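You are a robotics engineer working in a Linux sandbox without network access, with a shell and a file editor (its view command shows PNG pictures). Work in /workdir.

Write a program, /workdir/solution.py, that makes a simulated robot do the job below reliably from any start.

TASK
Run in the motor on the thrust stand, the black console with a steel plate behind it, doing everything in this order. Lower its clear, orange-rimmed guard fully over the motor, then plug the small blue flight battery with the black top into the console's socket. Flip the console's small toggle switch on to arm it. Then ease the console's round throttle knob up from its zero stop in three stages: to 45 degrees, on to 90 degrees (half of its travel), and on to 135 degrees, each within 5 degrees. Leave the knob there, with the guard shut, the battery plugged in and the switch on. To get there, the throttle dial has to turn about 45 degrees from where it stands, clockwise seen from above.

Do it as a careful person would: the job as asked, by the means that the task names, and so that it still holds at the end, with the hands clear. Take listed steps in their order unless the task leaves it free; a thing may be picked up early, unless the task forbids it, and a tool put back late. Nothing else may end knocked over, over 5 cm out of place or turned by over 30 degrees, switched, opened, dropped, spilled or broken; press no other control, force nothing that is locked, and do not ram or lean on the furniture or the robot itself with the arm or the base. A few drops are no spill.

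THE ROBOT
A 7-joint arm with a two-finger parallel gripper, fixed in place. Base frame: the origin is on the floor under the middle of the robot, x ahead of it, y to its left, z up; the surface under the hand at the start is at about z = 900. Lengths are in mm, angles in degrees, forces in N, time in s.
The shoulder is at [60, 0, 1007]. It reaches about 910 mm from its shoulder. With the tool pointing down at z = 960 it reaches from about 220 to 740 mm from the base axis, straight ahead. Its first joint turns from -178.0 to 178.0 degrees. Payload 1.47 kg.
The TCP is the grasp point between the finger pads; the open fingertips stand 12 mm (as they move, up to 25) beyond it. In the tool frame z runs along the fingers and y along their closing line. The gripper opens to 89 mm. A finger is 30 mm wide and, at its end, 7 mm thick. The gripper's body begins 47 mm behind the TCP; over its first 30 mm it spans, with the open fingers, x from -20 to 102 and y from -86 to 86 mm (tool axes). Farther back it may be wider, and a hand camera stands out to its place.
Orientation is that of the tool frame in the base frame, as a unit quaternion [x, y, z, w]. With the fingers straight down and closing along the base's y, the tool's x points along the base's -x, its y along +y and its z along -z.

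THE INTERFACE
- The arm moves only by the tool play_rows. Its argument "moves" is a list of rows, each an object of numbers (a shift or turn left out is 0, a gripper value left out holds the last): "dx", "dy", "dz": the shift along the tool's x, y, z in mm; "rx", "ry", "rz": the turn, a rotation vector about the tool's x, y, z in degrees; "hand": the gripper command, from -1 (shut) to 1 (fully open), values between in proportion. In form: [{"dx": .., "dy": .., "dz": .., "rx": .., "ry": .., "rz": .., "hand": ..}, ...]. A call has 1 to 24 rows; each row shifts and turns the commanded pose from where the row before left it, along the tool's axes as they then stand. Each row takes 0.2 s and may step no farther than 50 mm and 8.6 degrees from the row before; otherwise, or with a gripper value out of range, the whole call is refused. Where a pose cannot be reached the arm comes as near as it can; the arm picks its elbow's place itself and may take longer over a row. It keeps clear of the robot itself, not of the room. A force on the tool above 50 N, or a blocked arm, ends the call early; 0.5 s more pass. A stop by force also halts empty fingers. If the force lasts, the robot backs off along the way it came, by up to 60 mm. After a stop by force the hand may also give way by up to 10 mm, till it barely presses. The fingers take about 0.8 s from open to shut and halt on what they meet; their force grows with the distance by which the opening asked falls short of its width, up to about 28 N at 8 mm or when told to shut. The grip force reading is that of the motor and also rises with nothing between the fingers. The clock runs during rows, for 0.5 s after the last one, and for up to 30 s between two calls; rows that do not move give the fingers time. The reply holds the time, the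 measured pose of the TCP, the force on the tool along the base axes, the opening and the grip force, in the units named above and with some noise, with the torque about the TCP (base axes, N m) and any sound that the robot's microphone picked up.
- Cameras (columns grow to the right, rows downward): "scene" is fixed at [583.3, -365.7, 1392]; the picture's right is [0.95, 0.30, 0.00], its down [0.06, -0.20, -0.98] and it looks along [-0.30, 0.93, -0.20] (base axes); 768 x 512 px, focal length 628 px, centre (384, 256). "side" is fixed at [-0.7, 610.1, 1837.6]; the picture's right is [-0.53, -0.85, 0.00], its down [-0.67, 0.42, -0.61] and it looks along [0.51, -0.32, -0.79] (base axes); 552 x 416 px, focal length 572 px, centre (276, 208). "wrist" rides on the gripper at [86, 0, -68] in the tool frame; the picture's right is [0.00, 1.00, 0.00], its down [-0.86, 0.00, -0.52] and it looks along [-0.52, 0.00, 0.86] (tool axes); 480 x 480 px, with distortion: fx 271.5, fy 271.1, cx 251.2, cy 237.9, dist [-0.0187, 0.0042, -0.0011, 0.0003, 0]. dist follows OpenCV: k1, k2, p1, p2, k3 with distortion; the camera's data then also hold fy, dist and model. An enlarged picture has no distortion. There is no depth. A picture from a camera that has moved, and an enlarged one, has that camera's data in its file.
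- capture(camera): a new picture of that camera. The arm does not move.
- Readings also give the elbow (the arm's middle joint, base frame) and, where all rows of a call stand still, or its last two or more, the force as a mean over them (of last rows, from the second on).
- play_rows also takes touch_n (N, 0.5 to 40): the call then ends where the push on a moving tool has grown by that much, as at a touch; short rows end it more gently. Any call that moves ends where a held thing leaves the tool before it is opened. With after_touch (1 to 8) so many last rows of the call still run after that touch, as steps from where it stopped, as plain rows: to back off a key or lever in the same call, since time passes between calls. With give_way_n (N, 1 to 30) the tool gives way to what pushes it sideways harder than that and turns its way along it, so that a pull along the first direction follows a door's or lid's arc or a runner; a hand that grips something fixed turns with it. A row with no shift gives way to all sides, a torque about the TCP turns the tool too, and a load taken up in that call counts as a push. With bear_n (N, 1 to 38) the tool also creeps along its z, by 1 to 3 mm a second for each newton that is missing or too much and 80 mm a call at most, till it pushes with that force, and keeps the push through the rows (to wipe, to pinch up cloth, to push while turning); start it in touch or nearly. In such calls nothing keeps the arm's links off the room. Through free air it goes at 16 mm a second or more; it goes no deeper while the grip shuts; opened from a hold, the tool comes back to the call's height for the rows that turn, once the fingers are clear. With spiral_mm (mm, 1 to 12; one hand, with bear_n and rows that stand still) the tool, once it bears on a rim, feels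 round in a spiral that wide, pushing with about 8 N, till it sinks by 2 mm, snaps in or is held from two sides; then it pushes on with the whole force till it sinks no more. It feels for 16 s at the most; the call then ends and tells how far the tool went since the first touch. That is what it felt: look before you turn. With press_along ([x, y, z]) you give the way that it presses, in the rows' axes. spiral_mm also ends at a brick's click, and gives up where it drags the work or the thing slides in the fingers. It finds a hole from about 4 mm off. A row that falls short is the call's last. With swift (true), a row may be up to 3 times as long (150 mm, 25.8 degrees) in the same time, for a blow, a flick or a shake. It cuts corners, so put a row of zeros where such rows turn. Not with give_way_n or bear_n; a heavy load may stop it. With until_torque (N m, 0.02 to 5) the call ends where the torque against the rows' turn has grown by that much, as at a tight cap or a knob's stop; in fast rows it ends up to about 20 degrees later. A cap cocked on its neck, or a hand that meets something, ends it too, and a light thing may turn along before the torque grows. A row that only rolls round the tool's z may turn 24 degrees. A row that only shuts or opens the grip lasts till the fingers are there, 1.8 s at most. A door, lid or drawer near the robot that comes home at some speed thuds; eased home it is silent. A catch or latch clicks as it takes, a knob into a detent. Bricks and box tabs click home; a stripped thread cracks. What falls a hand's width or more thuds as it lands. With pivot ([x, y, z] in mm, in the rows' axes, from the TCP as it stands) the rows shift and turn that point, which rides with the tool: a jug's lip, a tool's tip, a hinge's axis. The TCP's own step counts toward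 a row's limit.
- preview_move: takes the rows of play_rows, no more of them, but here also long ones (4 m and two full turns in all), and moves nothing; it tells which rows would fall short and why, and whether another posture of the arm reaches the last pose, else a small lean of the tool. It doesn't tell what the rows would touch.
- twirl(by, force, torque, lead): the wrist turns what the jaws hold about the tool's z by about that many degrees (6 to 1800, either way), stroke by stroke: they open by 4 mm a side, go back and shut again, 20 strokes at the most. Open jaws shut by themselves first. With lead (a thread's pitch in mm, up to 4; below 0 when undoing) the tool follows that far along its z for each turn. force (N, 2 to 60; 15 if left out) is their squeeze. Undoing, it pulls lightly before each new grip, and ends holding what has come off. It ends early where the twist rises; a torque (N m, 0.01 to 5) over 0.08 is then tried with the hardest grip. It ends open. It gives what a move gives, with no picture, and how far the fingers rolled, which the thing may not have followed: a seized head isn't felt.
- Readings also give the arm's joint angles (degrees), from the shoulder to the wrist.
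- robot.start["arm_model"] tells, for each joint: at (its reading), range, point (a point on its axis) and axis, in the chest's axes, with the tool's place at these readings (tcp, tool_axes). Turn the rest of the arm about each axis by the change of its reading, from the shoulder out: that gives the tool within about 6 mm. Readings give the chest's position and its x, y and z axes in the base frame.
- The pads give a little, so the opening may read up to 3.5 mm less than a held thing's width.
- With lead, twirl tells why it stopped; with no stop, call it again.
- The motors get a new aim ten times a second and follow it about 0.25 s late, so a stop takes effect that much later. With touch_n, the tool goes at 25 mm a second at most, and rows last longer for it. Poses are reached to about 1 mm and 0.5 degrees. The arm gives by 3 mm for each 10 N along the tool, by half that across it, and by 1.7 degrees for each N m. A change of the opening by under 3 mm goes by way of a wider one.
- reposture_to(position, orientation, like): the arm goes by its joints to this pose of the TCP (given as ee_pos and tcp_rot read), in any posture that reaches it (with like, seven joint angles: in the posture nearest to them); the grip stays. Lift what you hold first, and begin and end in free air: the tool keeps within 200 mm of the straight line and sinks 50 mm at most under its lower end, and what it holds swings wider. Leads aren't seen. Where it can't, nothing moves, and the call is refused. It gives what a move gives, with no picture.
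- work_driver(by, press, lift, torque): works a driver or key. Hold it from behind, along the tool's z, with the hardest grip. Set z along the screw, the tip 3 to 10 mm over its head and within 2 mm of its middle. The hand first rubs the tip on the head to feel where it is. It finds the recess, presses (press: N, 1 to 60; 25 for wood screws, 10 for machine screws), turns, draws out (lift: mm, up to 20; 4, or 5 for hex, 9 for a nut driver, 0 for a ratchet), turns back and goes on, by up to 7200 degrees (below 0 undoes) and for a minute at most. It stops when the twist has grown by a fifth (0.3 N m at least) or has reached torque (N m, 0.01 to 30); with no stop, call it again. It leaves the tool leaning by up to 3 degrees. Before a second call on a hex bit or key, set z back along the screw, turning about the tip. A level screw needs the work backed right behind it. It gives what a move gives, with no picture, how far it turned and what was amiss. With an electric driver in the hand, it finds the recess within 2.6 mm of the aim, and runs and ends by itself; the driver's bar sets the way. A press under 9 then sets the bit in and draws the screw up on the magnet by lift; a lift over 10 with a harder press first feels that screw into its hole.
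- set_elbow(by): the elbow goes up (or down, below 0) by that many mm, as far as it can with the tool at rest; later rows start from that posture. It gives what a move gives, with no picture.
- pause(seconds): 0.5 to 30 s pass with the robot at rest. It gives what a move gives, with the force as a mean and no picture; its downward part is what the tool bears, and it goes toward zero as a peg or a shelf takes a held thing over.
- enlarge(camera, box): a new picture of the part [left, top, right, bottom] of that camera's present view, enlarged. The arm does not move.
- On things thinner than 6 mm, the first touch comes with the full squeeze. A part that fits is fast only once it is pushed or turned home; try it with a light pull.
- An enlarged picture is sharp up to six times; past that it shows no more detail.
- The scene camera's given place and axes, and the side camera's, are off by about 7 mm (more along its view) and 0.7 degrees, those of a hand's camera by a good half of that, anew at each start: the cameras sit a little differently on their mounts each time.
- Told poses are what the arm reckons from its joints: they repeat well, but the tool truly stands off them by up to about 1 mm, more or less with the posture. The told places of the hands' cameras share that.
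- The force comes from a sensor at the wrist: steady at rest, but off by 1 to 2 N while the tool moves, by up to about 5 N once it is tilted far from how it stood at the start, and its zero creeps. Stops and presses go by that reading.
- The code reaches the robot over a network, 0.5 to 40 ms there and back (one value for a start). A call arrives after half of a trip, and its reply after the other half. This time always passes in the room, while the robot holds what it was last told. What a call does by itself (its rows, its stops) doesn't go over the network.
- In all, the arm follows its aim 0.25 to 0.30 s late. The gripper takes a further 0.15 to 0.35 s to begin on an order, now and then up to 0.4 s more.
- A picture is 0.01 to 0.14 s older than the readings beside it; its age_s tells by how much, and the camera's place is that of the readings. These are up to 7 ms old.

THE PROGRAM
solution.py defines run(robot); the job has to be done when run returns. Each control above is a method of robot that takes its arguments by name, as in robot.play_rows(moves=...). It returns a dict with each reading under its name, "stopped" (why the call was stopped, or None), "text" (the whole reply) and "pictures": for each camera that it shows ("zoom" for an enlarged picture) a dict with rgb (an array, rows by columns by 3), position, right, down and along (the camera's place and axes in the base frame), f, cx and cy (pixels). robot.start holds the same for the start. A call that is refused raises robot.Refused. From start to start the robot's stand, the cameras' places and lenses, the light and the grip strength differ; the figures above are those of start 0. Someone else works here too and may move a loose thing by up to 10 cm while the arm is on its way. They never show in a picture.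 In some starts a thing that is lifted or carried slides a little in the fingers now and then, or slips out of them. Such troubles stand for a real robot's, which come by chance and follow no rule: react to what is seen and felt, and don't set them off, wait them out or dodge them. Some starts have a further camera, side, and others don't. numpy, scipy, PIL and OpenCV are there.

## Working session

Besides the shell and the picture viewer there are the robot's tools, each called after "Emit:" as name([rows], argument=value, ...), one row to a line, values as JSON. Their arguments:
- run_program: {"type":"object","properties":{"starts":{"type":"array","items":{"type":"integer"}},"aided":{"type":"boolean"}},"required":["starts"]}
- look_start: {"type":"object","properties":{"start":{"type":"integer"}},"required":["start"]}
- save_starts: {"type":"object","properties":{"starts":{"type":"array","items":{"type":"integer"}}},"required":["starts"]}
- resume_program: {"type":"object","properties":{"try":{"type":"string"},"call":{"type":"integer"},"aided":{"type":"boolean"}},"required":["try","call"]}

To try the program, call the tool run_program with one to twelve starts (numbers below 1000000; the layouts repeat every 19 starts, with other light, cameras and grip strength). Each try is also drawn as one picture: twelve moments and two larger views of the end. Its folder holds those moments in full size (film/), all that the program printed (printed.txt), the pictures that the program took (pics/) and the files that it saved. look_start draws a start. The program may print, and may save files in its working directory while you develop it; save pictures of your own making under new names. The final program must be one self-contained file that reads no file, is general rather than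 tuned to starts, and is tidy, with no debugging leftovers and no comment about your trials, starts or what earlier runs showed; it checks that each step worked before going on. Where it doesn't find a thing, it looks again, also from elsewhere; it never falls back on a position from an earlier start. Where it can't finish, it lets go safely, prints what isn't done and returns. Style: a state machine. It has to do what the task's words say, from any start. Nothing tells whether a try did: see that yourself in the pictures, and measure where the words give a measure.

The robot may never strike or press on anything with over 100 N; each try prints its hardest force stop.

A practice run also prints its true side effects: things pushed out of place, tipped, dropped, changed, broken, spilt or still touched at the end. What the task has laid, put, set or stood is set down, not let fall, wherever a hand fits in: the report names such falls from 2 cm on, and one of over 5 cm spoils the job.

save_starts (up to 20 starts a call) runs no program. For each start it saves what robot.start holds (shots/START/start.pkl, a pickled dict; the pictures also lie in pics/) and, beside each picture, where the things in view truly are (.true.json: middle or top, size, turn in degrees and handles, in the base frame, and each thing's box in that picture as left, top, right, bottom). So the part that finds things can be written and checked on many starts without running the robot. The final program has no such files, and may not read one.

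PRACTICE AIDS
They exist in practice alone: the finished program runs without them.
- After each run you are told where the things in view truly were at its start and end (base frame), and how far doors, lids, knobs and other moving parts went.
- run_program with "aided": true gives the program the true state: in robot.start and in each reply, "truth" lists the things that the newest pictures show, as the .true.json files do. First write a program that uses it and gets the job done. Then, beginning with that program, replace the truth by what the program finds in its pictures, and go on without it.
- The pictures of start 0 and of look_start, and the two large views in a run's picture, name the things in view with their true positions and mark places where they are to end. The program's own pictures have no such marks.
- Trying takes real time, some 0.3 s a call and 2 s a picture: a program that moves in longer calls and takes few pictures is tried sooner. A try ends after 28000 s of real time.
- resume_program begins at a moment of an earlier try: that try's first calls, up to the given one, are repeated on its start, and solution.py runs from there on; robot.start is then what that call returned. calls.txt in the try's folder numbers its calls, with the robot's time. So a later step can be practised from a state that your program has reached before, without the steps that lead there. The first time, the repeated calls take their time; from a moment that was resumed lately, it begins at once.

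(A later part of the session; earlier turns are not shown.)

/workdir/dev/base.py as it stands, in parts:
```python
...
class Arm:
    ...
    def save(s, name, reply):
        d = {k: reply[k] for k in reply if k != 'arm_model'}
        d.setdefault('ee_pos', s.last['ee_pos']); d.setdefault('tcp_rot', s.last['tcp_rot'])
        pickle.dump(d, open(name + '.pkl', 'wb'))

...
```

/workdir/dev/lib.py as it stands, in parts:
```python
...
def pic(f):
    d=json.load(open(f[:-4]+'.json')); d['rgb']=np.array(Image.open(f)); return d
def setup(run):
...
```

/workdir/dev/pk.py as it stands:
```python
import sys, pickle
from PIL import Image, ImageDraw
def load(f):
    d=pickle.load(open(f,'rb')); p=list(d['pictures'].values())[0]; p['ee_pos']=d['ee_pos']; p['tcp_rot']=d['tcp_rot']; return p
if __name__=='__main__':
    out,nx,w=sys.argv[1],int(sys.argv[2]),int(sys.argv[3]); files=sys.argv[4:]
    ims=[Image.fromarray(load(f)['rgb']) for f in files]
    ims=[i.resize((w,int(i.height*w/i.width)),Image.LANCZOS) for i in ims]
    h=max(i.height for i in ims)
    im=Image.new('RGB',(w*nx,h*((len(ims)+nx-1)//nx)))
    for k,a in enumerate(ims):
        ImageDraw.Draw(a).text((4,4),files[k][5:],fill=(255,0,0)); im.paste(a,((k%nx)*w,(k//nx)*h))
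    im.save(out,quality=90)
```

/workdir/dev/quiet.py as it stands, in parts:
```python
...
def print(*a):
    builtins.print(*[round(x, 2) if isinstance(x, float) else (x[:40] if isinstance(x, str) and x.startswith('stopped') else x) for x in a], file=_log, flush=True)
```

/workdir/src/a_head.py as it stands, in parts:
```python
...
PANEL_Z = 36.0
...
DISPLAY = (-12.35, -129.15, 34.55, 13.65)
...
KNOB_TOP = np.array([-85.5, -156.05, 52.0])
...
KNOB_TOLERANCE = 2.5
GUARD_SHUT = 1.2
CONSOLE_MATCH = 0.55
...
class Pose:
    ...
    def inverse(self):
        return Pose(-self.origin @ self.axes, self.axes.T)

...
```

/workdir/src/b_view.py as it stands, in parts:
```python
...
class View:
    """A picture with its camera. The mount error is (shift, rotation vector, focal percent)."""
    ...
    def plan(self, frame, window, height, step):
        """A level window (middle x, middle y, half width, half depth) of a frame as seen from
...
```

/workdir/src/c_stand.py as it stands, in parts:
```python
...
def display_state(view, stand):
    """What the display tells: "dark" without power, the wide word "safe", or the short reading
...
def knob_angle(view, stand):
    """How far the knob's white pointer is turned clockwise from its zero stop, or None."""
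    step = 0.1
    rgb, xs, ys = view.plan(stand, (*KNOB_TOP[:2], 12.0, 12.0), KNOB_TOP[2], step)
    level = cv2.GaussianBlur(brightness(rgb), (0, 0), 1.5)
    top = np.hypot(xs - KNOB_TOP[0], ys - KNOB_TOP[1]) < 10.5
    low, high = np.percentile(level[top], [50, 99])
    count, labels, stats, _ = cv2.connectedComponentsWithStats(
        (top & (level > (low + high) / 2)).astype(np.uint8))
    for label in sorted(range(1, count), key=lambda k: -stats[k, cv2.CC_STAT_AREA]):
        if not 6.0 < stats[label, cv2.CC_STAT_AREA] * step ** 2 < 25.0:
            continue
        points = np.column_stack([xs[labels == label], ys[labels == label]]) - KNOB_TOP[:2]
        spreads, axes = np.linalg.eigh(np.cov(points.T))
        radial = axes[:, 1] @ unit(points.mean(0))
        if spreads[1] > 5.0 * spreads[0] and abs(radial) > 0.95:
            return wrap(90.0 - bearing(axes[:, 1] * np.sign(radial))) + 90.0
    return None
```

Emit:
run_program(starts=[1,100,101,102,103,104])

```text
start 1: the program ran to its end; ended at 160 s after 115 calls; force stops 0; side effects: none; picture: runs/025_start1/film.png
truly, at the start (base frame, mm): propeller guard middle [687.0, -518.0, 1110.0], turned to 60.0 degrees (shut 0.0, open 100.0); thrust stand middle [629.0, -459.0, 923.0], turned -135.0 degrees; throttle dial middle [578.0, -288.0, 944.0], turned to 0.0 degrees (shut 0.0, open 180.0)
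truly, at the end (base frame, mm): propeller guard middle [663.0, -494.0, 985.0], turned to -0.0 degrees (shut 0.0, open 100.0); thrust stand middle [629.0, -459.0, 923.0], turned -135.0 degrees; arming switch middle [495.0, -384.0, 951.0], turned to 40.0 degrees (shut 0.0, open 40.0); throttle dial middle [579.0, -288.0, 944.0], turned to 135.0 degrees (shut 0.0, open 180.0); flight battery middle [471.0, -432.0, 976.0], turned -135.0 degrees; propeller nut middle [665.0, -495.0, 971.0], turned 108.0 degrees; small anticlockwise propeller middle [686.0, -218.0, 904.0], turned -45.0 degrees; thrust stand motor middle [665.0, -495.0, 954.0], turned to 26522.7 degrees (shut 0.0, open 360.0); cell tester button middle [309.0, -521.0, 923.0], slid to -0.0 (shut 0.0, open 2.0); ultrasonic bath start button middle [760.0, -208.0, 941.0], slid to -0.0 (shut 0.0, open 2.0)
truly, parts that move: propeller guard turns from 0 (shut) to 100 (open) degrees: 60 at the start, -0 to 60 on the way, -0 at the end; throttle dial turns from 0 (shut) to 180 (open) degrees: 0 at the start, 0 to 135 on the way, 135 at the end; arming switch turns from 0 (shut) to 40 (open) degrees: -0 at the start, -0 to 40 on the way, 40 at the end; thrust stand motor turns from 0 (shut) to 360 (open) degrees: -0 at the start, -0 to 26522.7 on the way, 26522.7 at the end; ultrasonic bath start button slides from 0 (shut) to 2 (open) mm: -0 at the start, -0 to -0 on the way, -0 at the end; cell tester button slides from 0 (shut) to 2 (open) mm: -0 at the start, -0 to -0 on the way, -0 at the end; ultrasonic bath lid turns from 0 (shut) to 100 (open) degrees: -0 at the start, -0 to -0 on the way, -0 at the end; charger mode dial turns from 0 (shut) to 120 (open) degrees: 0 at the start, 0 to 0 on the way, 0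 at the end

start 100: the program ran to its end; ended at 159 s after 115 calls; force stops 0; side effects: none; picture: runs/025_start100/film.png
truly, at the start (base frame, mm): propeller guard middle [652.0, -482.0, 1110.0], turned to 60.0 degrees (shut 0.0, open 100.0); thrust stand middle [593.0, -423.0, 923.0], turned -135.0 degrees; arming switch middle [453.0, -343.0, 951.0], turned to -0.0 degrees (shut 0.0, open 40.0); throttle dial middle [543.0, -253.0, 944.0], turned to 0.0 degrees (shut 0.0, open 180.0); flight battery middle [313.0, -384.0, 939.0], turned -135.0 degrees
truly, at the end (base frame, mm): propeller guard middle [628.0, -458.0, 985.0], turned to -0.0 degrees (shut 0.0, open 100.0); thrust stand middle [593.0, -423.0, 923.0], turned -135.0 degrees; arming switch middle [459.0, -349.0, 951.0], turned to 40.0 degrees (shut 0.0, open 40.0); throttle dial middle [543.0, -253.0, 944.0], turned to 134.9 degrees (shut 0.0, open 180.0); flight battery middle [436.0, -396.0, 976.0], turned -135.0 degrees; propeller nut middle [629.0, -459.0, 971.0], turned 122.0 degrees; small anticlockwise propeller middle [651.0, -183.0, 904.0], turned -45.0 degrees; thrust stand motor middle [629.0, -459.0, 954.0], turned to 26897.2 degrees (shut 0.0, open 360.0); cell tester button middle [274.0, -486.0, 923.0], slid to -0.0 (shut 0.0, open 2.0)
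truly, parts that move: propeller guard turns from 0 (shut) to 100 (open) degrees: 60 at the start, -0 to 60 on the way, -0 at the end; arming switch turns from 0 (shut) to 40 (open) degrees: -0 at the start, -0 to 40 on the way, 40 at the end; throttle dial turns from 0 (shut) to 180 (open) degrees: 0 at the start, 0 to 134.9 on the way, 134.9 at the end; thrust stand motor turns from 0 (shut) to 360 (open) degrees: -0 at the start, -0 to 26897.2 on the way, 26897.2 at the end; ultrasonic bath start button slides from 0 (shut) to 2 (open) mm: -0 at the start, -0 to -0 on the way, -0 at the end; cell tester button slides from 0 (shut) to 2 (open) mm: -0 at the start, -0 to -0 on the way, -0 at the end; ultrasonic bath lid turns from 0 (shut) to 100 (open) degrees: -0 at the start, -0 to -0 on the way, -0 at the end; battery tin lid turns from 0 (shut) to 105 (open) degrees: -0 at the start, -0 to -0 on the way, -0 at the end

start 101: the program ran to its end; ended at 153 s after 115 calls; force stops 0; side effects: none; picture: runs/025_start101/film.png
truly, at the start (base frame, mm): propeller guard middle [553.0, 581.0, 1110.0], turned to 60.0 degrees (shut 0.0, open 100.0); thrust stand middle [494.0, 523.0, 923.0], turned -45.0 degrees; arming switch middle [413.0, 382.0, 951.0], turned to -0.0 degrees (shut 0.0, open 40.0); throttle dial middle [324.0, 472.0, 944.0], turned to 0.0 degrees (shut 0.0, open 180.0)
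truly, at the end (base frame, mm): propeller guard middle [529.0, 557.0, 985.0], turned to -0.0 degrees (shut 0.0, open 100.0); thrust stand middle [494.0, 523.0, 923.0], turned -45.0 degrees; arming switch middle [420.0, 389.0, 951.0], turned to 40.0 degrees (shut 0.0, open 40.0); throttle dial middle [324.0, 472.0, 944.0], turned to 135.2 degrees (shut 0.0, open 180.0); flight battery middle [467.0, 366.0, 976.0], turned -45.0 degrees; propeller nut middle [530.0, 559.0, 971.0], turned 173.0 degrees; small anticlockwise propeller middle [254.0, 580.0, 904.0], turned 45.0 degrees; thrust stand motor middle [530.0, 559.0, 954.0], turned to 25778.1 degrees (shut 0.0, open 360.0); cell tester button middle [557.0, 203.0, 923.0], slid to -0.0 (shut 0.0, open 2.0)
truly, parts that move: propeller guard turns from 0 (shut) to 100 (open) degrees: 60 at the start, -0 to 60 on the way, -0 at the end; arming switch turns from 0 (shut) to 40 (open) degrees: -0 at the start, -0 to 40 on the way, 40 at the end; throttle dial turns from 0 (shut) to 180 (open) degrees: 0 at the start, 0 to 135.2 on the way, 135.2 at the end; thrust stand motor turns from 0 (shut) to 360 (open) degrees: -0 at the start, -0 to 25778.1 on the way, 25778.1 at the end; ultrasonic bath start button slides from 0 (shut) to 2 (open) mm: -0 at the start, -0 to -0 on the way, -0 at the end; cell tester button slides from 0 (shut) to 2 (open) mm: -0 at the start, -0 to -0 on the way, -0 at the end; ultrasonic bath lid turns from 0 (shut) to 100 (open) degrees: -0 at the start, -0 to -0 on the way, -0 at the end; charger mode dial turns from 0 (shut) to 120 (open) degrees: 0 at the start, 0 to 0 on the way, 0 at the end

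start 102: the program ran to its end; ended at 161 s after 115 calls; force stops 0; side effects: none; picture: runs/025_start102/film.png
truly, at the start (base frame, mm): propeller guard middle [687.0, -518.0, 1110.0], turned to 60.0 degrees (shut 0.0, open 100.0); thrust stand middle [629.0, -459.0, 923.0], turned -135.0 degrees; arming switch middle [488.0, -378.0, 951.0], turned to -0.0 degrees (shut 0.0, open 40.0); throttle dial middle [578.0, -288.0, 944.0], turned to 0.0 degrees (shut 0.0, open 180.0)
truly, at the end (base frame, mm): propeller guard middle [663.0, -494.0, 985.0], turned to -0.0 degrees (shut 0.0, open 100.0); thrust stand middle [629.0, -459.0, 923.0], turned -135.0 degrees; arming switch middle [495.0, -384.0, 951.0], turned to 40.0 degrees (shut 0.0, open 40.0); throttle dial middle [579.0, -288.0, 944.0], turned to 135.3 degrees (shut 0.0, open 180.0); flight battery middle [472.0, -432.0, 976.0], turned -135.0 degrees; propeller nut middle [665.0, -495.0, 971.0], turned 174.0 degrees; small anticlockwise propeller middle [686.0, -218.0, 904.0], turned -45.0 degrees; thrust stand motor middle [665.0, -495.0, 954.0], turned to 28028.9 degrees (shut 0.0, open 360.0); cell tester button middle [309.0, -521.0, 923.0], slid to -0.0 (shut 0.0, open 2.0); ultrasonic bath start button middle [760.0, -208.0, 941.0], slid to -0.0 (shut 0.0, open 2.0)
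truly, parts that move: propeller guard turns from 0 (shut) to 100 (open) degrees: 60 at the start, -0 to 60 on the way, -0 at the end; arming switch turns from 0 (shut) to 40 (open) degrees: -0 at the start, -0 to 40 on the way, 40 at the end; throttle dial turns from 0 (shut) to 180 (open) degrees: 0 at the start, 0 to 135.3 on the way, 135.3 at the end; thrust stand motor turns from 0 (shut) to 360 (open) degrees: -0 at the start, -0 to 28028.9 on the way, 28028.9 at the end; ultrasonic bath start button slides from 0 (shut) to 2 (open) mm: -0 at the start, -0 to -0 on the way, -0 at the end; cell tester button slides from 0 (shut) to 2 (open) mm: -0 at the start, -0 to -0 on the way, -0 at the end; ultrasonic bath lid turns from 0 (shut) to 100 (open) degrees: -0 at the start, -0 to -0 on the way, -0 at the end; battery tin lid turns from 0 (shut) to 105 (open) degrees: -0 at the start, -0 to -0 on the way, -0 at the end

start 103: the program ran to its end; ended at 157 s after 115 calls; force stops 0; side effects: none; picture: runs/025_start103/film.png
truly, at the start (base frame, mm): propeller guard middle [652.0, -482.0, 1110.0], turned to 60.0 degrees (shut 0.0, open 100.0); thrust stand middle [593.0, -423.0, 923.0], turned -135.0 degrees; arming switch middle [453.0, -343.0, 951.0], turned to -0.0 degrees (shut 0.0, open 40.0); throttle dial middle [543.0, -253.0, 944.0], turned to 0.0 degrees (shut 0.0, open 180.0)
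truly, at the end (base frame, mm): propeller guard middle [628.0, -458.0, 985.0], turned to -0.0 degrees (shut 0.0, open 100.0); thrust stand middle [593.0, -423.0, 923.0], turned -135.0 degrees; arming switch middle [459.0, -349.0, 951.0], turned to 40.0 degrees (shut 0.0, open 40.0); throttle dial middle [543.0, -253.0, 944.0], turned to 135.2 degrees (shut 0.0, open 180.0); flight battery middle [436.0, -396.0, 976.0], turned -135.0 degrees; propeller nut middle [629.0, -459.0, 971.0], turned -68.0 degrees; small anticlockwise propeller middle [651.0, -183.0, 904.0], turned -45.0 degrees; thrust stand motor middle [629.0, -459.0, 954.0], turned to 27426.8 degrees (shut 0.0, open 360.0); cell tester button middle [274.0, -486.0, 923.0], slid to -0.0 (shut 0.0, open 2.0)
truly, parts that move: propeller guard turns from 0 (shut) to 100 (open) degrees: 60 at the start, -0 to 60 on the way, -0 at the end; arming switch turns from 0 (shut) to 40 (open) degrees: -0 at the start, -0 to 40 on the way, 40 at the end; throttle dial turns from 0 (shut) to 180 (open) degrees: 0 at the start, 0 to 135.2 on the way, 135.2 at the end; thrust stand motor turns from 0 (shut) to 360 (open) degrees: -0 at the start, -0 to 27426.8 on the way, 27426.8 at the end; ultrasonic bath start button slides from 0 (shut) to 2 (open) mm: -0 at the start, -0 to -0 on the way, -0 at the end; cell tester button slides from 0 (shut) to 2 (open) mm: -0 at the start, -0 to -0 on the way, -0 at the end; ultrasonic bath lid turns from 0 (shut) to 100 (open) degrees: -0 at the start, -0 to -0 on the way, -0 at the end; charger mode dial turns from 0 (shut) to 120 (open) degrees: 0 at the start, 0 to 0 on the way, 0 at the end

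start 104: the program ran to its end; ended at 155 s after 115 calls; force stops 0; side effects: none; picture: runs/025_start104/film.png
truly, at the start (base frame, mm): propeller guard middle [553.0, 582.0, 1110.0], turned to 60.0 degrees (shut 0.0, open 100.0); thrust stand middle [494.0, 523.0, 923.0], turned -45.0 degrees; arming switch middle [413.0, 382.0, 951.0], turned to -0.0 degrees (shut 0.0, open 40.0); throttle dial middle [324.0, 472.0, 944.0], turned to 0.0 degrees (shut 0.0, open 180.0)
truly, at the end (base frame, mm): propeller guard middle [529.0, 557.0, 985.0], turned to -0.0 degrees (shut 0.0, open 100.0); thrust stand middle [494.0, 523.0, 923.0], turned -45.0 degrees; arming switch middle [419.0, 389.0, 951.0], turned to 40.0 degrees (shut 0.0, open 40.0); throttle dial middle [324.0, 473.0, 944.0], turned to 134.2 degrees (shut 0.0, open 180.0); flight battery middle [468.0, 366.0, 976.0], turned -45.0 degrees; propeller nut middle [530.0, 559.0, 971.0], turned 77.0 degrees; small anticlockwise propeller middle [253.0, 580.0, 904.0], turned 45.0 degrees; thrust stand motor middle [530.0, 559.0, 954.0], turned to 26041.9 degrees (shut 0.0, open 360.0); cell tester button middle [556.0, 203.0, 923.0], slid to -0.0 (shut 0.0, open 2.0); ultrasonic bath start button middle [244.0, 654.0, 941.0], slid to -0.0 (shut 0.0, open 2.0)
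truly, parts that move: propeller guard turns from 0 (shut) to 100 (open) degrees: 60 at the start, -0 to 60 on the way, -0 at the end; arming switch turns from 0 (shut) to 40 (open) degrees: -0 at the start, -0 to 40 on the way, 40 at the end; throttle dial turns from 0 (shut) to 180 (open) degrees: 0 at the start, 0 to 134.2 on the way, 134.2 at the end; thrust stand motor turns from 0 (shut) to 360 (open) degrees: -0 at the start, -0 to 26041.9 on the way, 26041.9 at the end; ultrasonic bath start button slides from 0 (shut) to 2 (open) mm: -0 at the start, -0 to -0 on the way, -0 at the end; cell tester button slides from 0 (shut) to 2 (open) mm: -0 at the start, -0 to -0 on the way, -0 at the end; ultrasonic bath lid turns from 0 (shut) to 100 (open) degrees: -0 at the start, -0 to -0 on the way, -0 at the end; charger mode dial turns from 0 (shut) to 120 (open) degrees: 0 at the start, 0 to 0 on the way, 0 at the end
```

```bash
cd /workdir && for d in runs/025_start*; do echo == $d; grep '^hold\|^contacts\|^pull\|^seated\|: \|^Not' $d/log.txt | cut -c1-130; done
```

```text
== runs/025_start1
hold [100. 100. 100. 100.] 0.87 [ 0.1 -0.9  0.5] [ 0.1 -0.1  0.3] 34.7 28.1
contacts [ 0.6 -0.7  0. ]
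hold [100. 100. 100. 100.] 0.9 [-0.  -0.3  0.5] [-0.  -0.3  0.1] 34.7 27.6
pull True stopped in row 6: the force on the tool  [-0.3  0.7  0.2] [ 3.7 -1.3 -2.3]
seated 0.94 [-0.3  0.6 -0.1]
switch stopped in row 15: the force on the tool [  41.4 -160.    76.6] snapclick
Done: guard shut, battery plugged in, switch on, throttle run up.
== runs/025_start100
hold [100. 100. 100. 100.] 0.9 [-0.5 -0.6 -0.4] [ 0.2 -0.1  0.3] 34.8 22.9
contacts [ 0.3 -0.6  0. ]
hold [98.6 98.6 98.6 98.6] 0.88 [-0.   0.1  0.4] [-0. -0. -0.] 34.8 22.9
pull True stopped in row 5: the force on the tool  [-0.2  0.8 -0.3] [ 0.   0.2 -3.2]
seated 0.97 [-0.2  1.   0.4]
switch stopped in row 15: the force on the tool [  40.9 -159.8   76.1] snapclick
Done: guard shut, battery plugged in, switch on, throttle run up.
== runs/025_start101
hold [98.6 98.6 98.6 98.6] 0.89 [1.  0.1 0.6] [ 0.  -0.2  0.1] 34.9 22.1
contacts [0.2 0.2 0. ]
hold [98.6 98.6 98.6 98.6] 0.88 [ 0.2  0.1 -0.3] [-0.  -0.   0.1] 34.9 22.1
pull True stopped in row 5: the force on the tool  [-0.1  1.1 -0.6] [ 0.   0.1 -2.9]
seated 0.93 [ 0.1  0.7 -0.2]
switch stopped in row 15: the force on the tool [  40.8 -160.    77. ] snapclick
Done: guard shut, battery plugged in, switch on, throttle run up.
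== runs/025_start102
hold [98.6 98.6 98.6 98.6] 0.81 [ 0.3 -0.9 -1.3] [-0.  -0.1  0.2] 34.7 25.9
contacts [ 0.7 -0.7  0. ]
hold [98.6 98.6 98.6 98.6] 0.86 [0.6 0.  0.1] [ 0.  -0.3 -0. ] 34.7 25.3
pull True stopped in row 6: the force on the tool  [-0.2  0.8 -1.1] [-0.1  0.1 -3.2]
seated 0.97 [-0.4  0.6 -1.1]
switch stopped in row 15: the force on the tool [  41.7 -160.2   76.9] snapclick
Done: guard shut, battery plugged in, switch on, throttle run up.
== runs/025_start103
hold [98.6 98.6 98.6 98.6] 0.9 [-0.3 -0.6  0.1] [0.  0.  0.3] 34.8 28.2
contacts [0.  0.2 0. ]
hold [98.6 98.6 98.6 98.6] 0.9 [ 0.6 -0.1  0.1] [ 0.  -0.2  0.1] 34.8 27.2
pull True stopped in row 5: the force on the tool  [ 0.4  0.8 -0.3] [-0.2 -0.4 -3. ]
seated 0.88 [ 0.6  0.5 -0.3]
switch stopped in row 15: the force on the tool [  41.  -158.7   76.5] snapclick
Done: guard shut, battery plugged in, switch on, throttle run up.
== runs/025_start104
hold [100. 100. 100. 100.] 0.83 [-0.1 -0.7 -0.8] [0.1 0.3 0.5] 35.0 21.2
contacts [ 1.2 -1.2  0. ]
hold [100. 100. 100. 100.] 0.83 [-0.1 -0.1  0.1] [-0. -0.  0.] 35.0 20.4
pull True stopped in row 4: the force on the tool  [-0.3  0.6 -1. ] [ 0.1  0.  -3.1]
seated 0.97 [ 0.6  0.8 -0.4]
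switch stopped in row 15: the force on the tool [  41.2 -161.3   76.7] snapclick
Done: guard shut, battery plugged in, switch on, throttle run up.
```

```bash
cd /workdir && python3 - <<'E'
import glob,re,numpy as np
g=[];kn=0;kt=0;o=[]
for f in sorted(glob.glob('runs/*/log.txt')):
    for l in open(f):
        if l.startswith('inspect'):
            v=l.split()[-1]
            if v=='None': print(f,'None'); continue
            (g if float(v)<10 else o).append(float(v))
        if l.startswith('knob'):
            kt+=1; kn+='None' in l
print(len(g),np.percentile(g,[0,10,50,90,99,100]),len(o),np.percentile(o,[0,50,100]),kn,kt)
E
cat > dev/t_marg.py <<'E'
exec(open('dev/lib.py').read())
rows=[]
for run in sorted(glob.glob('runs/025_start*')+glob.glob('runs/019_start[189]')+glob.glob('runs/021_start*')+glob.glob('runs/015_start*')):
    st,m,fs=setup(run); out=[]
    for f in fs:
        if 'zoom' not in f: continue
        d=json.load(open(f[:-4]+'.json'))
        if np.linalg.norm(st.inverse()(d['position'])-[-86,-308,403])>10: continue
        v=View(pic(f),m)
        rgb,xs,_=v.plan(st,(*DISPLAY[:2],DISPLAY[2]-2,DISPLAY[3]-2),PANEL_Z,.5)
        red=cv2.GaussianBlur(rgb[...,0],(0,0),1.); c=np.percentile(red,97)-np.percentile(red,20); lit=red>np.percentile(red,20)+90
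        out.append((display_state(v,st)[0],int(c),int(np.ptp(np.percentile(xs[lit],[2,98]))) if lit.any() else 0))
    print(run[5:],out[1:2],out[-3:])
E
python3 dev/t_marg.py
```

```text
216 [0.14   0.265  0.5    0.75   0.9085 0.94  ] 38 [59.09 59.61 59.92] 7 135
015_start2 [('d', 2, 0)] [('s', 220, 55), ('a', 225, 33), ('a', 238, 33)]
015_start3 [('d', 1, 0)] [('s', 194, 55), ('a', 210, 33), ('a', 222, 33)]
015_start5 [('d', 1, 0)] [('s', 210, 55), ('a', 238, 33), ('a', 238, 33)]
015_start6 [('d', 1, 0)] [('s', 214, 55), ('a', 235, 33), ('a', 224, 33)]
015_start7 [('d', 2, 0)] [('s', 207, 55), ('a', 238, 33), ('a', 233, 33)]
015_start8 [('d', 3, 0)] [('s', 202, 55), ('a', 233, 33), ('a', 235, 33)]
019_start1 [('d', 3, 0)] [('s', 218, 55), ('a', 235, 33), ('a', 230, 33)]
019_start8 [('d', 3, 0)] [('s', 212, 55), ('a', 225, 33), ('a', 238, 33)]
019_start9 [('d', 3, 0)] [('s', 205, 55), ('a', 229, 33), ('a', 229, 33)]
021_start10 [('d', 2, 0)] [('s', 202, 55), ('a', 224, 33), ('a', 207, 33)]
021_start13 [('d', 2, 0)] [('s', 224, 55), ('a', 239, 33), ('a', 239, 33)]
021_start16 [('d', 0, 0)] [('s', 216, 56), ('a', 232, 34), ('a', 234, 34)]
025_start1 [('d', 3, 0)] [('s', 214, 55), ('a', 236, 33), ('a', 229, 33)]
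025_start100 [('d', 1, 0)] [('s', 211, 55), ('a', 233, 33), ('a', 229, 33)]
025_start101 [('d', 2, 0)] [('s', 203, 55), ('a', 221, 33), ('a', 211, 33)]
025_start102 [('d', 2, 0)] [('s', 217, 55), ('a', 236, 33), ('a', 235, 33)]
025_start103 [('d', 3, 0)] [('s', 220, 55), ('a', 237, 33), ('a', 235, 33)]
025_start104 [('d', 0, 0)] [('s', 209, 55), ('a', 239, 33), ('a', 238, 33)]
```

```bash
cd /workdir && grep -l 'knob None' runs/*/log.txt | while read f; do echo $f $(grep '^knob' $f | cut -d' ' -f2 | tr '\n' ' '); done
cat > dev/t_knob.py <<'E'
exec(open('dev/lib.py').read())
ims=[]
for log in sorted(glob.glob('runs/*/log.txt')):
    if 'knob None' not in open(log).read(): continue
    run=os.path.dirname(log); st,m,fs=setup(run)
    for f in fs:
        if 'zoom' not in f: continue
        d=json.load(open(f[:-4]+'.json')); p=st.inverse()(d['position'])
        if abs(p[2]-190)<3 and p[0]<-100:
            v=View(pic(f),m)
            if knob_angle(v,st) is None:
                ims.append(v.plan(st,(*KNOB_TOP[:2],14,14),KNOB_TOP[2],.15)[0][::-1].astype('u1'))
print(len(ims)); Image.fromarray(np.hstack(ims[:6])).save('v/a.png')
E
python3 dev/t_knob.py
```

```text
runs/015_start2/log.txt -0.08 45.45 89.05 None 135.9
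runs/015_start7/log.txt -0.16 None None 45.28 89.5 135.56
runs/017_start2/log.txt -0.06 None 44.81 89.43 135.09
runs/020_start7/log.txt None -0.04 None 44.9 88.96 None 134.54
6
```

View /workdir/v/a.png

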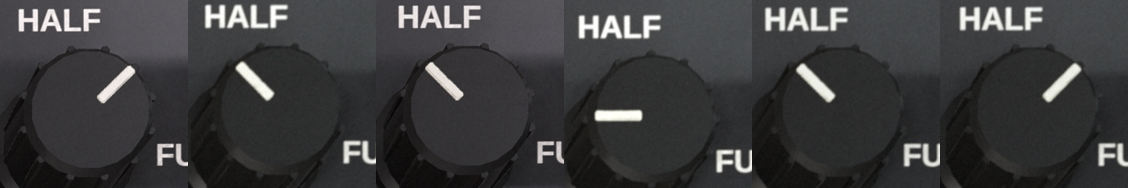

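```bash
cd /workdir && sed -i 's/abs(radial) > 0.95/abs(radial) > 0.75/' src/c_stand.py && sed -i 's/^GUARD_SHUT = 1.2/GUARD_SHUT = 1.8/' src/a_head.py && python3 - <<'E'
exec(open('/workdir/dev/t_knob.py').read().replace("print(len(ims)); Image.fromarray(np.hstack(ims[:6])).save('v/a.png')","print('still unreadable:',len(ims))"))
E
cat > dev/final.sh <<'E'
#!/bin/bash
cd /workdir; cat src/[a-z]_*.py | grep -v '# DEV$' | sed 's/^\( *\)s = arm\./\1arm./' > solution.py
python3 -m py_compile solution.py && wc -l solution.py; awk 'length>100{print FILENAME": "FNR": "length}' solution.py
python3 -m pyflakes solution.py 2>/dev/null
E
chmod +x dev/final.sh; dev/final.sh; for n in $(grep -o '^[A-Z_]* =' solution.py | tr -d ' ='); do [ $(grep -cw $n solution.py) -lt 2 ] && echo unused $n; done; for n in $(grep -o 'def [a-z_]*' solution.py | cut -c5- | sort -u); do [ $(grep -cw $n solution.py) -lt 2 ] && echo unused $n; done; sed -n '/^    def find_battery/,/^    # ---- the switch/p' solution.py
```

```text
still unreadable: 0
1378 solution.py
solution.py: 577: 101
solution.py: 959: 103
solution.py: 1059: 101
solution.py: 1097: 102
solution.py: 1205: 101
solution.py: 1212: 101
solution.py: 1245: 101
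solution.py: 1251: 103
solution.py: 1264: 101
solution.py: 1284: 102
unused SWITCH_LEAN
unused __call__
unused __mul__
    def find_battery(self):
        """Look for the battery in front of the console, then farther round it."""
        if not self.attempt("find the battery", 12):
            return self.give_up
        for viewpoint in (([40, -250, 330], -90, 0), ([230, -350, 300], -90, 30),
                          ([150, -260, 280], -180, 0), ([-40, -250, 300], -270, 0),
                          ([-200, -350, 300], -270, 30)):
            with suppress(OutOfReach):
                self.arm.travel(self.at(*viewpoint), opening=FULL_OPENING)
            self.arm.raise_elbow()
            for guess in self.battery_guesses(BatteryView(self.look())):
                self.battery = self.examine(guess)
                if self.battery is not None:
                    return self.pick_battery
        raise Setback("the blue battery is nowhere to be seen")

    def floors(self):
        return self.stand.origin[2] + np.array([0.0, PANEL_Z])

    def battery_guesses(self, view):
        """The places where the blue spots of a view suggest the battery, the likeliest first.
        Far from the console it takes a better likeness."""
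        guesses = []
        for pixel in view.blue_spots():
            seeds = resting_poses(view.view, pixel, self.floors(), FLAT_RESTS)
            score, pose = search_battery([view], seeds, [3, 3, 1, 1, 1, 6])
            distance = np.linalg.norm(self.local(pose).origin - SOCKET)
            guesses.append((score - np.interp(distance, (250, 500), (0.4, 0.8)), pose(BODY_MIDDLE)))
        return [middle for merit, middle in sorted(guesses, key=lambda guess: -guess[0]) if merit > 0]

    def examine(self, middle):
        """Look at a place from two sides, and from two more unless the battery plainly stands
        upright there. Returns its pose, or None if it isn't there."""
        views = []
        pitch = np.interp(np.linalg.norm((middle - SHOULDER)[:2]), (550, 650), (0, 20))
        for spins, rests in (((-150.0, -90.0), FLAT_RESTS), ((-220.0, -300.0), ALL_RESTS)):
            for spin in spins:
                axes = self.stand.axes @ hand_axes(spin, pitch)
                with suppress(OutOfReach):
                    self.arm.travel(looking_at(middle, axes, 245.0))
                views.append(BatteryView(self.look(corners((middle - 50.0, middle + 50.0)))))
            score, pose = locate_battery(views, self.floors(), rests)
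            if pose is None or (score > BATTERY_MATCH + 0.1 and pose.tilt() < 3.0):
                break
        return pose if score > BATTERY_MATCH else None

    def choose_grasp(self):
        """Bring the hand over the battery for the best grasp that the arm can make. A kind of
        grasp that has come to nothing gives way to the others."""
        arm, clearing = self.arm, self.stand([130.0, -290.0, 260.0])
        grasps = sorted(plan_grasps(self.local(self.battery)),
                        key=lambda grasp: self.balked[grasp.kind] * (grasp.kind != "straight"))
        for kind, group in itertools.groupby(grasps, lambda grasp: grasp.kind):
            for grasp in itertools.islice(group, 4):
                tool = self.battery * grasp.approach
                near = tool.drawn_back(45.0)
                over = near.at_height(max(near.origin[2], BENCH_Z + 175.0))
                if kind == "straight" and tool.tilt() > 170.0:
                    if abs(wrist_roll(tool)) < 165.0:
                        arm.travel(over, opening=grasp.opening)
                        return grasp
                    continue
                with suppress(OutOfReach, self.robot.Refused):
                    arm.move(Pose(clearing, arm.aim.axes))
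                    arm.reposture(Pose(clearing, tool.axes))
                    if arm.reaches([over, near, tool]):
                        arm.move(over, opening=grasp.opening)
                        return grasp
        raise Setback("the battery lies where the hand can't take it")

    def pick_battery(self):
        """Take the battery, after a last look from close by."""
        arm, grasp = self.arm, self.choose_grasp()
        arm.move((self.battery * grasp.approach).drawn_back(45.0), speed=120.0)
        view = BatteryView(self.look(self.battery(corners(BODY))))
        vertical = abs(self.battery.axes[2]) > 0.7
        spread = np.where(np.r_[vertical, ~vertical], 0.3, 20.0)
        battery = fit_battery([view], self.battery, self.battery, spread)
        if max(battery_score([view], battery), view.outline_match(battery)) < BATTERY_MATCH:
            raise Setback("the battery is no longer where it was")
        self.balked[grasp.kind] += 1
        tool = battery * grasp.approach
        arm.move(tool.drawn_back(45.0), tool, speed=25.0, touch_n=5.0)
        if abs(arm.grip(0.0) - grasp.width) > 6.0:
            raise Setback("the fingers missed the battery")
        self.balked.clear()
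        self.hold = grasp.grip.inverse()
        if battery.tilt() < 3.0 and self.local(battery).origin[2] < 8.0:
            self.free_spots.append(self.local(battery).origin)
        return self.carry_battery if grasp.kind == "straight" else self.set_battery_down

    def set_battery_down(self):
        """Put the held battery on the bench, where the bench is known to be free."""
        arm = self.arm
        spots = self.free_spots[:2] or [self.held_at()(BODY_MIDDLE)]
        ways = ([self.stand * pose for pose in way]
                for way in plan_set_downs(self.local(arm.aim), self.hold, spots))
        way = next(filter(arm.reaches, ways), None)
        if way is None:
            raise Setback("there is no way to put the battery on the bench")
        arm.move(*way[:-1], way[-1].shifted(35.0 * Z), speed=70.0, rate=25.0)
        self.let_battery_go(45.0)
        self.tries["set the battery down"] = 0
        return self.inspect

    def let_battery_go(self, depth):
        """Lower the held battery till it touches, open the fingers and draw them back."""
        arm = self.arm
        arm.follow([arm.aim.shifted(-depth * Z)], speed=12.0, touch_n=3.0)
        self.withdraw()

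    def withdraw(self):
        """Open the fingers a little, draw them back and lift the hand, as far as the arm goes."""
        arm = self.arm
        arm.grip(min(arm.width + 14.0, FULL_OPENING))
        self.hold, self.tangled = None, True
        with suppress(OutOfReach):
            arm.move(arm.aim.drawn_back(60.0), speed=60.0)
        arm.rise()

    def holding(self, battery):
        """The tool's pose that puts the held battery at a pose."""
        return battery * self.hold.inverse()

    def held_at(self):
        """The held battery's pose in the stand's frame."""
        return self.local(self.arm.pose * self.hold)

    def see_hold(self):
        """Measure anew how the battery sits in the fingers, where it may have slid or swung.
        Returns the view."""
        expected = self.arm.pose * self.hold
        view = BatteryView(self.look(np.vstack([
            expected(corners((BODY[0] - [15.0, 15.0, 38.0], BODY[1] + 5.0))),
            self.stand(SOCKET + [[-14.0, 0.0, 0.0], [14.0, 0.0, 0.0]])])))
        slid = [self.arm.pose * Pose([x, 0, z], turn(Y, swing)) * self.hold
                for x in range(-12, 13, 3) for z in range(-15, 37, 3) for swing in range(-20, 21, 4)]
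        scores = battery_scores([view], np.array([pose.origin for pose in slid]),
                                np.array([pose.axes for pose in slid]))
        spread = np.array([20, 0.5, 20, 0.5, 20, 0.5])
        fits = [fit_battery([view], pose, expected, spread)
                for pose in (expected, *(slid[k] for k in np.argsort(-scores)[:3]))]
        matches = np.array([view.outline_match(pose) for pose in fits])
        seen = fit_battery([view], fits[np.argmax(matches > matches.max() - 0.05)], expected, spread)
        change = expected.inverse() * seen
        if self.arm.width < 25.0 or matches.max() < OUTLINE_MATCH:
            raise Setback("the battery is no longer in the fingers")
        self.hold = self.arm.pose.inverse() * seen
        return view.view

    def carry_battery(self):
        """Lift the battery clear of the console and bring it beside the socket. There one picture
        shows both its foot and the contacts, so that the camera's errors cancel."""
        if not self.attempt("carry the battery", 16):
            raise Setback("the battery doesn't get to the socket")
        arm, foot = self.arm, self.held_at()
        over = self.stand * Pose([*SOCKET[:2], CARRY_HEIGHT], np.eye(3))
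        beside = self.holding(over).nudged([-24.0, 0, 0, 0, 0, 0])
        with suppress(OutOfReach):
            arm.move(arm.aim.shifted(max(CARRY_HEIGHT - foot.origin[2], 0.0) * Z), speed=80.0)
            if foot.origin[1] > SOCKET[1] + 5.0:
                arm.move(arm.aim.shifted(self.stand.axes[:, 1] * (SOCKET - foot.origin)[1]))
            arm.travel(beside, speed=100.0)
        view = self.see_hold()
        if (np.linalg.norm(arm.pose.origin - beside.origin) > 3.0
                or self.held_at().origin[2] < CARRY_HEIGHT - 12.0):
            return self.carry_battery
        contacts = marking_middle(view, self.stand, CONTACTS, yellowness)
        sighted = contacts is not None and np.linalg.norm(contacts - SOCKET) < 4.0
        self.socket = contacts if sighted else SOCKET
        self.probes = list(SOCKET_PROBES)
        arm.move(self.holding(over), speed=60.0)
        return self.plug_battery

    def press_down(self, point, target):
        """Lower a point of the tool onto a target in the stand's frame. It goes in short steps,
        steered against the arm's sideways give, until a snap, a firm push, or an early hard stop."""
        arm = self.arm
        unloaded, arm.heard = arm.force[2], ""
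        for _ in range(18):
            offset = self.local(arm.pose)(point) - target
            push = arm.force[2] - unloaded
            if "snap" in arm.heard or offset[2] < -5.0 or push > (8.0 if offset[2] > ON_RIM else 24.0):
                break
            step = self.stand.axes @ [*np.clip(-0.8 * offset[:2], -1.0, 1.0), -3.0]
            arm.follow([arm.aim.shifted(step)], speed=20.0)
        arm.follow([arm.pose], speed=40.0)

    def plug_battery(self):
        """Press the battery into the socket and try it with a light pull. If it isn't fast, it has
        missed the contacts, and is tried again a little to the side."""
        if not self.probes:
            raise Setback("the battery doesn't take in the socket")
        arm, start = self.arm, 21.0
        with suppress(OutOfReach):
            arm.move(arm.aim.shifted((SOCKET[2] + start - self.held_at().origin[2]) * Z), speed=40.0)
        self.see_hold()
        target = self.socket + [*self.probes.pop(0), 0.0]
        arm.move(self.holding(self.stand * Pose(target + start * Z, np.eye(3))), speed=30.0)
        self.press_down(self.hold.origin, target)
        inside = self.held_at().origin[2] - SOCKET[2] < ON_RIM
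        fast = arm.follow([arm.aim.shifted(8.0 * Z)], speed=4.0, touch_n=4.0)
        if not (inside and fast):
            return self.plug_battery
        arm.grip(55.0)
        self.hold = None
        arm.move(arm.aim.shifted(70.0 * Z), speed=60.0)
        return self.check_plug

    def check_plug(self):
        """See how deep the battery stands. A weak grip may have slid before it was home; then the
        shut fingertips press on its top."""
        arm, seat = self.arm, self.stand * Pose(self.socket, np.eye(3))
        view = BatteryView(self.look(seat(corners(BODY))))
        seen = fit_battery([view], seat, seat, np.array([3, 3, 10, 5, 5, 5]))
        if view.outline_match(seen) > OUTLINE_MATCH and 2.0 < seat.inverse()(seen.origin)[2] < ON_RIM:
            top = self.socket + [-13.0, 0.0, BODY[1][2]]
            arm.travel(self.at(top + 80.0 * Z), opening=0.0)
            arm.move(self.at(top + (FINGER_REACH + 21.0) * Z), speed=60.0)
            self.press_down((FINGER_REACH + 3.0) * Z, top)
            arm.move(arm.aim.shifted(50.0 * Z), speed=60.0)
        return self.inspect

    # ---- the switch and the knob
```

```bash
cd /workdir && cat dev/final.sh && cat dev/build.sh && wc -l src/*.py && cat src/a_head.py
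```

```text
#!/bin/bash
cd /workdir; cat src/[a-z]_*.py | grep -v '# DEV$' | sed 's/^\( *\)s = arm\./\1arm./' > solution.py
python3 -m py_compile solution.py && wc -l solution.py; awk 'length>100{print FILENAME": "FNR": "length}' solution.py
python3 -m pyflakes solution.py 2>/dev/null
#!/bin/bash
cd /workdir; cat src/[a-z]_*.py > solution.py
[ -n "$1" ] && cat "$@" >> solution.py
python3 -m py_compile solution.py && wc -l solution.py
  171 src/a_head.py
   88 src/b_view.py
  183 src/c_stand.py
  246 src/d_battery.py
   94 src/d_grasp.py
  126 src/e_arm.py
  486 src/f_job.py
 1394 total
"""Run in the motor on the thrust stand.

A state machine finds the console, calibrates the hand camera on its markings, lowers the guard,
plugs in the battery, arms the switch and turns the throttle knob up in three stages.

Lengths are in mm, angles in degrees. The stand's frame has its origin on the bench under the
middle of the stand, x to the operator's right, y away from the operator and z up. The battery's
frame has its origin in the middle of its foot, z toward its top and y toward its yellow key.
"""
import collections
import itertools
from contextlib import suppress

import cv2
import numpy as np
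from scipy.ndimage import gaussian_filter1d, map_coordinates
from scipy.optimize import least_squares
from scipy.spatial.transform import Rotation

X, Y, Z = np.eye(3)

# The robot.
BENCH_Z = 900.0
FREE_AIR_Z = BENCH_Z + 235.0
SHOULDER = np.array([60.0, 0.0, 1007.0])
FULL_OPENING = 88.8
FINGER_REACH = 25.0
CAMERA_IN_TOOL = np.array([86.0, 0.0, -68.0])
CLEAR_SIGHT = np.array([-0.36, 0.0, 0.933])

# The hand behind the fingers, as boxes (lower corner, upper corner) in the tool's frame.
HAND_BOXES = (((-15, -48, -30), (15, 48, -15)), ((-15, -60, -47), (15, 60, -30)),
              ((-20, -86, -77), (20, 86, -47)), ((-52, -62, -220), (42, 62, -77)),
              ((68, -16, -86), (102, 16, -48)), ((20, -14, -140), (95, 14, -77)))

# The thrust stand, in its own frame. Markings are (middle x, middle y, half width, half depth).
PANEL_Z = 36.0
PANEL = (-2.0, -134.0, 123.0, 55.0)
DISPLAY = (-12.35, -129.15, 34.55, 13.65)
CONTACTS = (91.1, -134.1, 8.3, 4.4)
TITLE = (-79.5, -86.6, 24.0, 3.0)
WARNING = (-1.0, -86.6, 44.0, 3.0)
WORDS = ((-108.2, -156.05, 7.0, 2.0), (-85.55, -133.2, 7.0, 2.0), (-62.7, -156.1, 7.0, 2.0),
         (41.2, -164.5, 6.5, 1.7), (41.2, -139.55, 6.5, 1.3))
SOCKET = np.array([91.1, -134.1, PANEL_Z])
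CARRY_HEIGHT = 76.0
ON_RIM = 7.5
SOCKET_PROBES = ((0, 0), (0, 0), (0, 1.3), (0, -1.3), (1.3, 0), (-1.3, 0), (1.8, 1.8), (-1.8, -1.8),
                 (1.8, -1.8), (-1.8, 1.8), (0, 3), (0, -3), (3, 0), (-3, 0))
SWITCH_PIVOT = np.array([41.2, -152.0, 39.0])
SWITCH_LEAN = 20.0
KNOB_TOP = np.array([-85.5, -156.05, 52.0])
KNOB_WIDTH = 22.5
HINGE = np.array([0.0, 174.0, 118.0])
HANDLE_FROM_HINGE = np.array([0.0, -271.0, -23.5])
RIM_CORNER = np.array([119.5, -243.0, -3.7])
FIXTURES = {"bench": ((-2000, -2000, -500), (2000, 2000, 0)),
            "console": ((-125, -190, 0), (125, -78, 36)),
            "socket": ((66, -157, 0), (116, -111, 47)),
            "switch": ((35, -165, 0), (47, -139, 66)),
            "knob": ((-98, -168, 0), (-73, -144, 52)),
            "shut guard": ((-125, -73, 0), (125, 190, 123)),
            "its handle": ((-52, -102, 89), (52, -73, 100))}

# The battery, in its own frame.
BODY = (np.array([-19.0, -17.0, 0.0]), np.array([19.0, 17.0, 74.5]))
WRAP = (np.array([-19.3, -17.3, 20.0]), np.array([19.3, 17.3, 61.0]))
TOP_PLUG = (np.array([3.0, -7.0, 74.5]), np.array([11.0, 7.0, 79.0]))
KEY = (np.array([-4.0, 17.0, 2.0]), np.array([4.0, 24.0, 18.0]))
BODY_MIDDLE = (BODY[0] + BODY[1]) / 2

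# The job, and the least scores (0 to 1) at which a picture counts as showing a thing.
THROTTLE_STAGES = (45.0, 90.0, 135.0)
KNOB_TOLERANCE = 2.5
GUARD_SHUT = 1.8
CONSOLE_MATCH = 0.55
BATTERY_MATCH = 0.65
OUTLINE_MATCH = 0.5


# ---------------------------------------------------------------- geometry

def turn(axis, degrees):
    """Rotation matrix about an axis."""
    return Rotation.from_rotvec(np.asarray(axis, float) * degrees, degrees=True).as_matrix()


def turn_between(first, second):
    """Rotation vector, in the first one's axes, that takes one orientation to another."""
    return Rotation.from_matrix(first.T @ second).as_rotvec(degrees=True)


def unit(vector):
    return vector / np.linalg.norm(vector, axis=-1, keepdims=True)


def wrap(degrees):
    return (degrees + 180.0) % 360.0 - 180.0


def bearing(vector):
    return float(np.degrees(np.arctan2(vector[1], vector[0])))


def corners(box):
    return np.array(list(itertools.product(*zip(*box))))


def ramp(values, low, high):
    return np.clip((values - low) / (high - low), 0.0, 1.0)


class Pose:
    """A frame: its origin and its axes (columns) in a parent frame."""

    def __init__(self, origin, axes):
        self.origin = np.array(origin, float)
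        self.axes = np.array(axes, float)

    def __call__(self, points):
        return np.asarray(points, float) @ self.axes.T + self.origin

    def __mul__(self, child):
        return Pose(self(child.origin), self.axes @ child.axes)

    def inverse(self):
        return Pose(-self.origin @ self.axes, self.axes.T)

    def shifted(self, shift):
        """Moved along the parent's axes."""
        return Pose(self.origin + shift, self.axes)

    def nudged(self, change):
        """Moved and turned in its own axes by (shift, rotation vector)."""
        return self * Pose(change[:3], turn(change[3:6], 1.0))

    def at_height(self, height):
        return Pose([*self.origin[:2], height], self.axes)

    def drawn_back(self, distance):
        """Moved against its own z."""
        return self.shifted(-distance * self.axes[:, 2])

    def tilt(self):
        return float(np.degrees(np.arccos(np.clip(self.axes[2, 2], -1.0, 1.0))))


def steps_between(start, end, stride, angle):
    """Evenly spaced poses up to the end, no more than stride (mm) and angle (degrees) apart."""
    shift, spin = end.origin - start.origin, turn_between(start.axes, end.axes)
    count = max(1, int(np.ceil(max(np.linalg.norm(shift) / stride, np.linalg.norm(spin) / angle))))
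    return [Pose(start.origin + shift * part, start.axes @ turn(spin, part))
            for part in np.arange(1, count + 1) / count]


def hand_axes(spin, pitch=0.0):
    """Tool axes in the stand's frame: fingers down and camera toward the operator, then spun
    about the vertical and pitched so that the fingers point away from the operator."""
    return turn(X, pitch) @ turn(Z, spin) @ np.array([-Y, -X, -Z]).T


def looking_at(target, axes, distance):
    """The tool pose that has the target in the clear part of the hand camera's picture."""
    return Pose(target - axes @ (CLEAR_SIGHT * distance + CAMERA_IN_TOOL), axes)


def guard_frame(angle):
    """The guard's frame, at its hinge, in the stand's frame."""
    return Pose(HINGE, turn(X, -angle))
```

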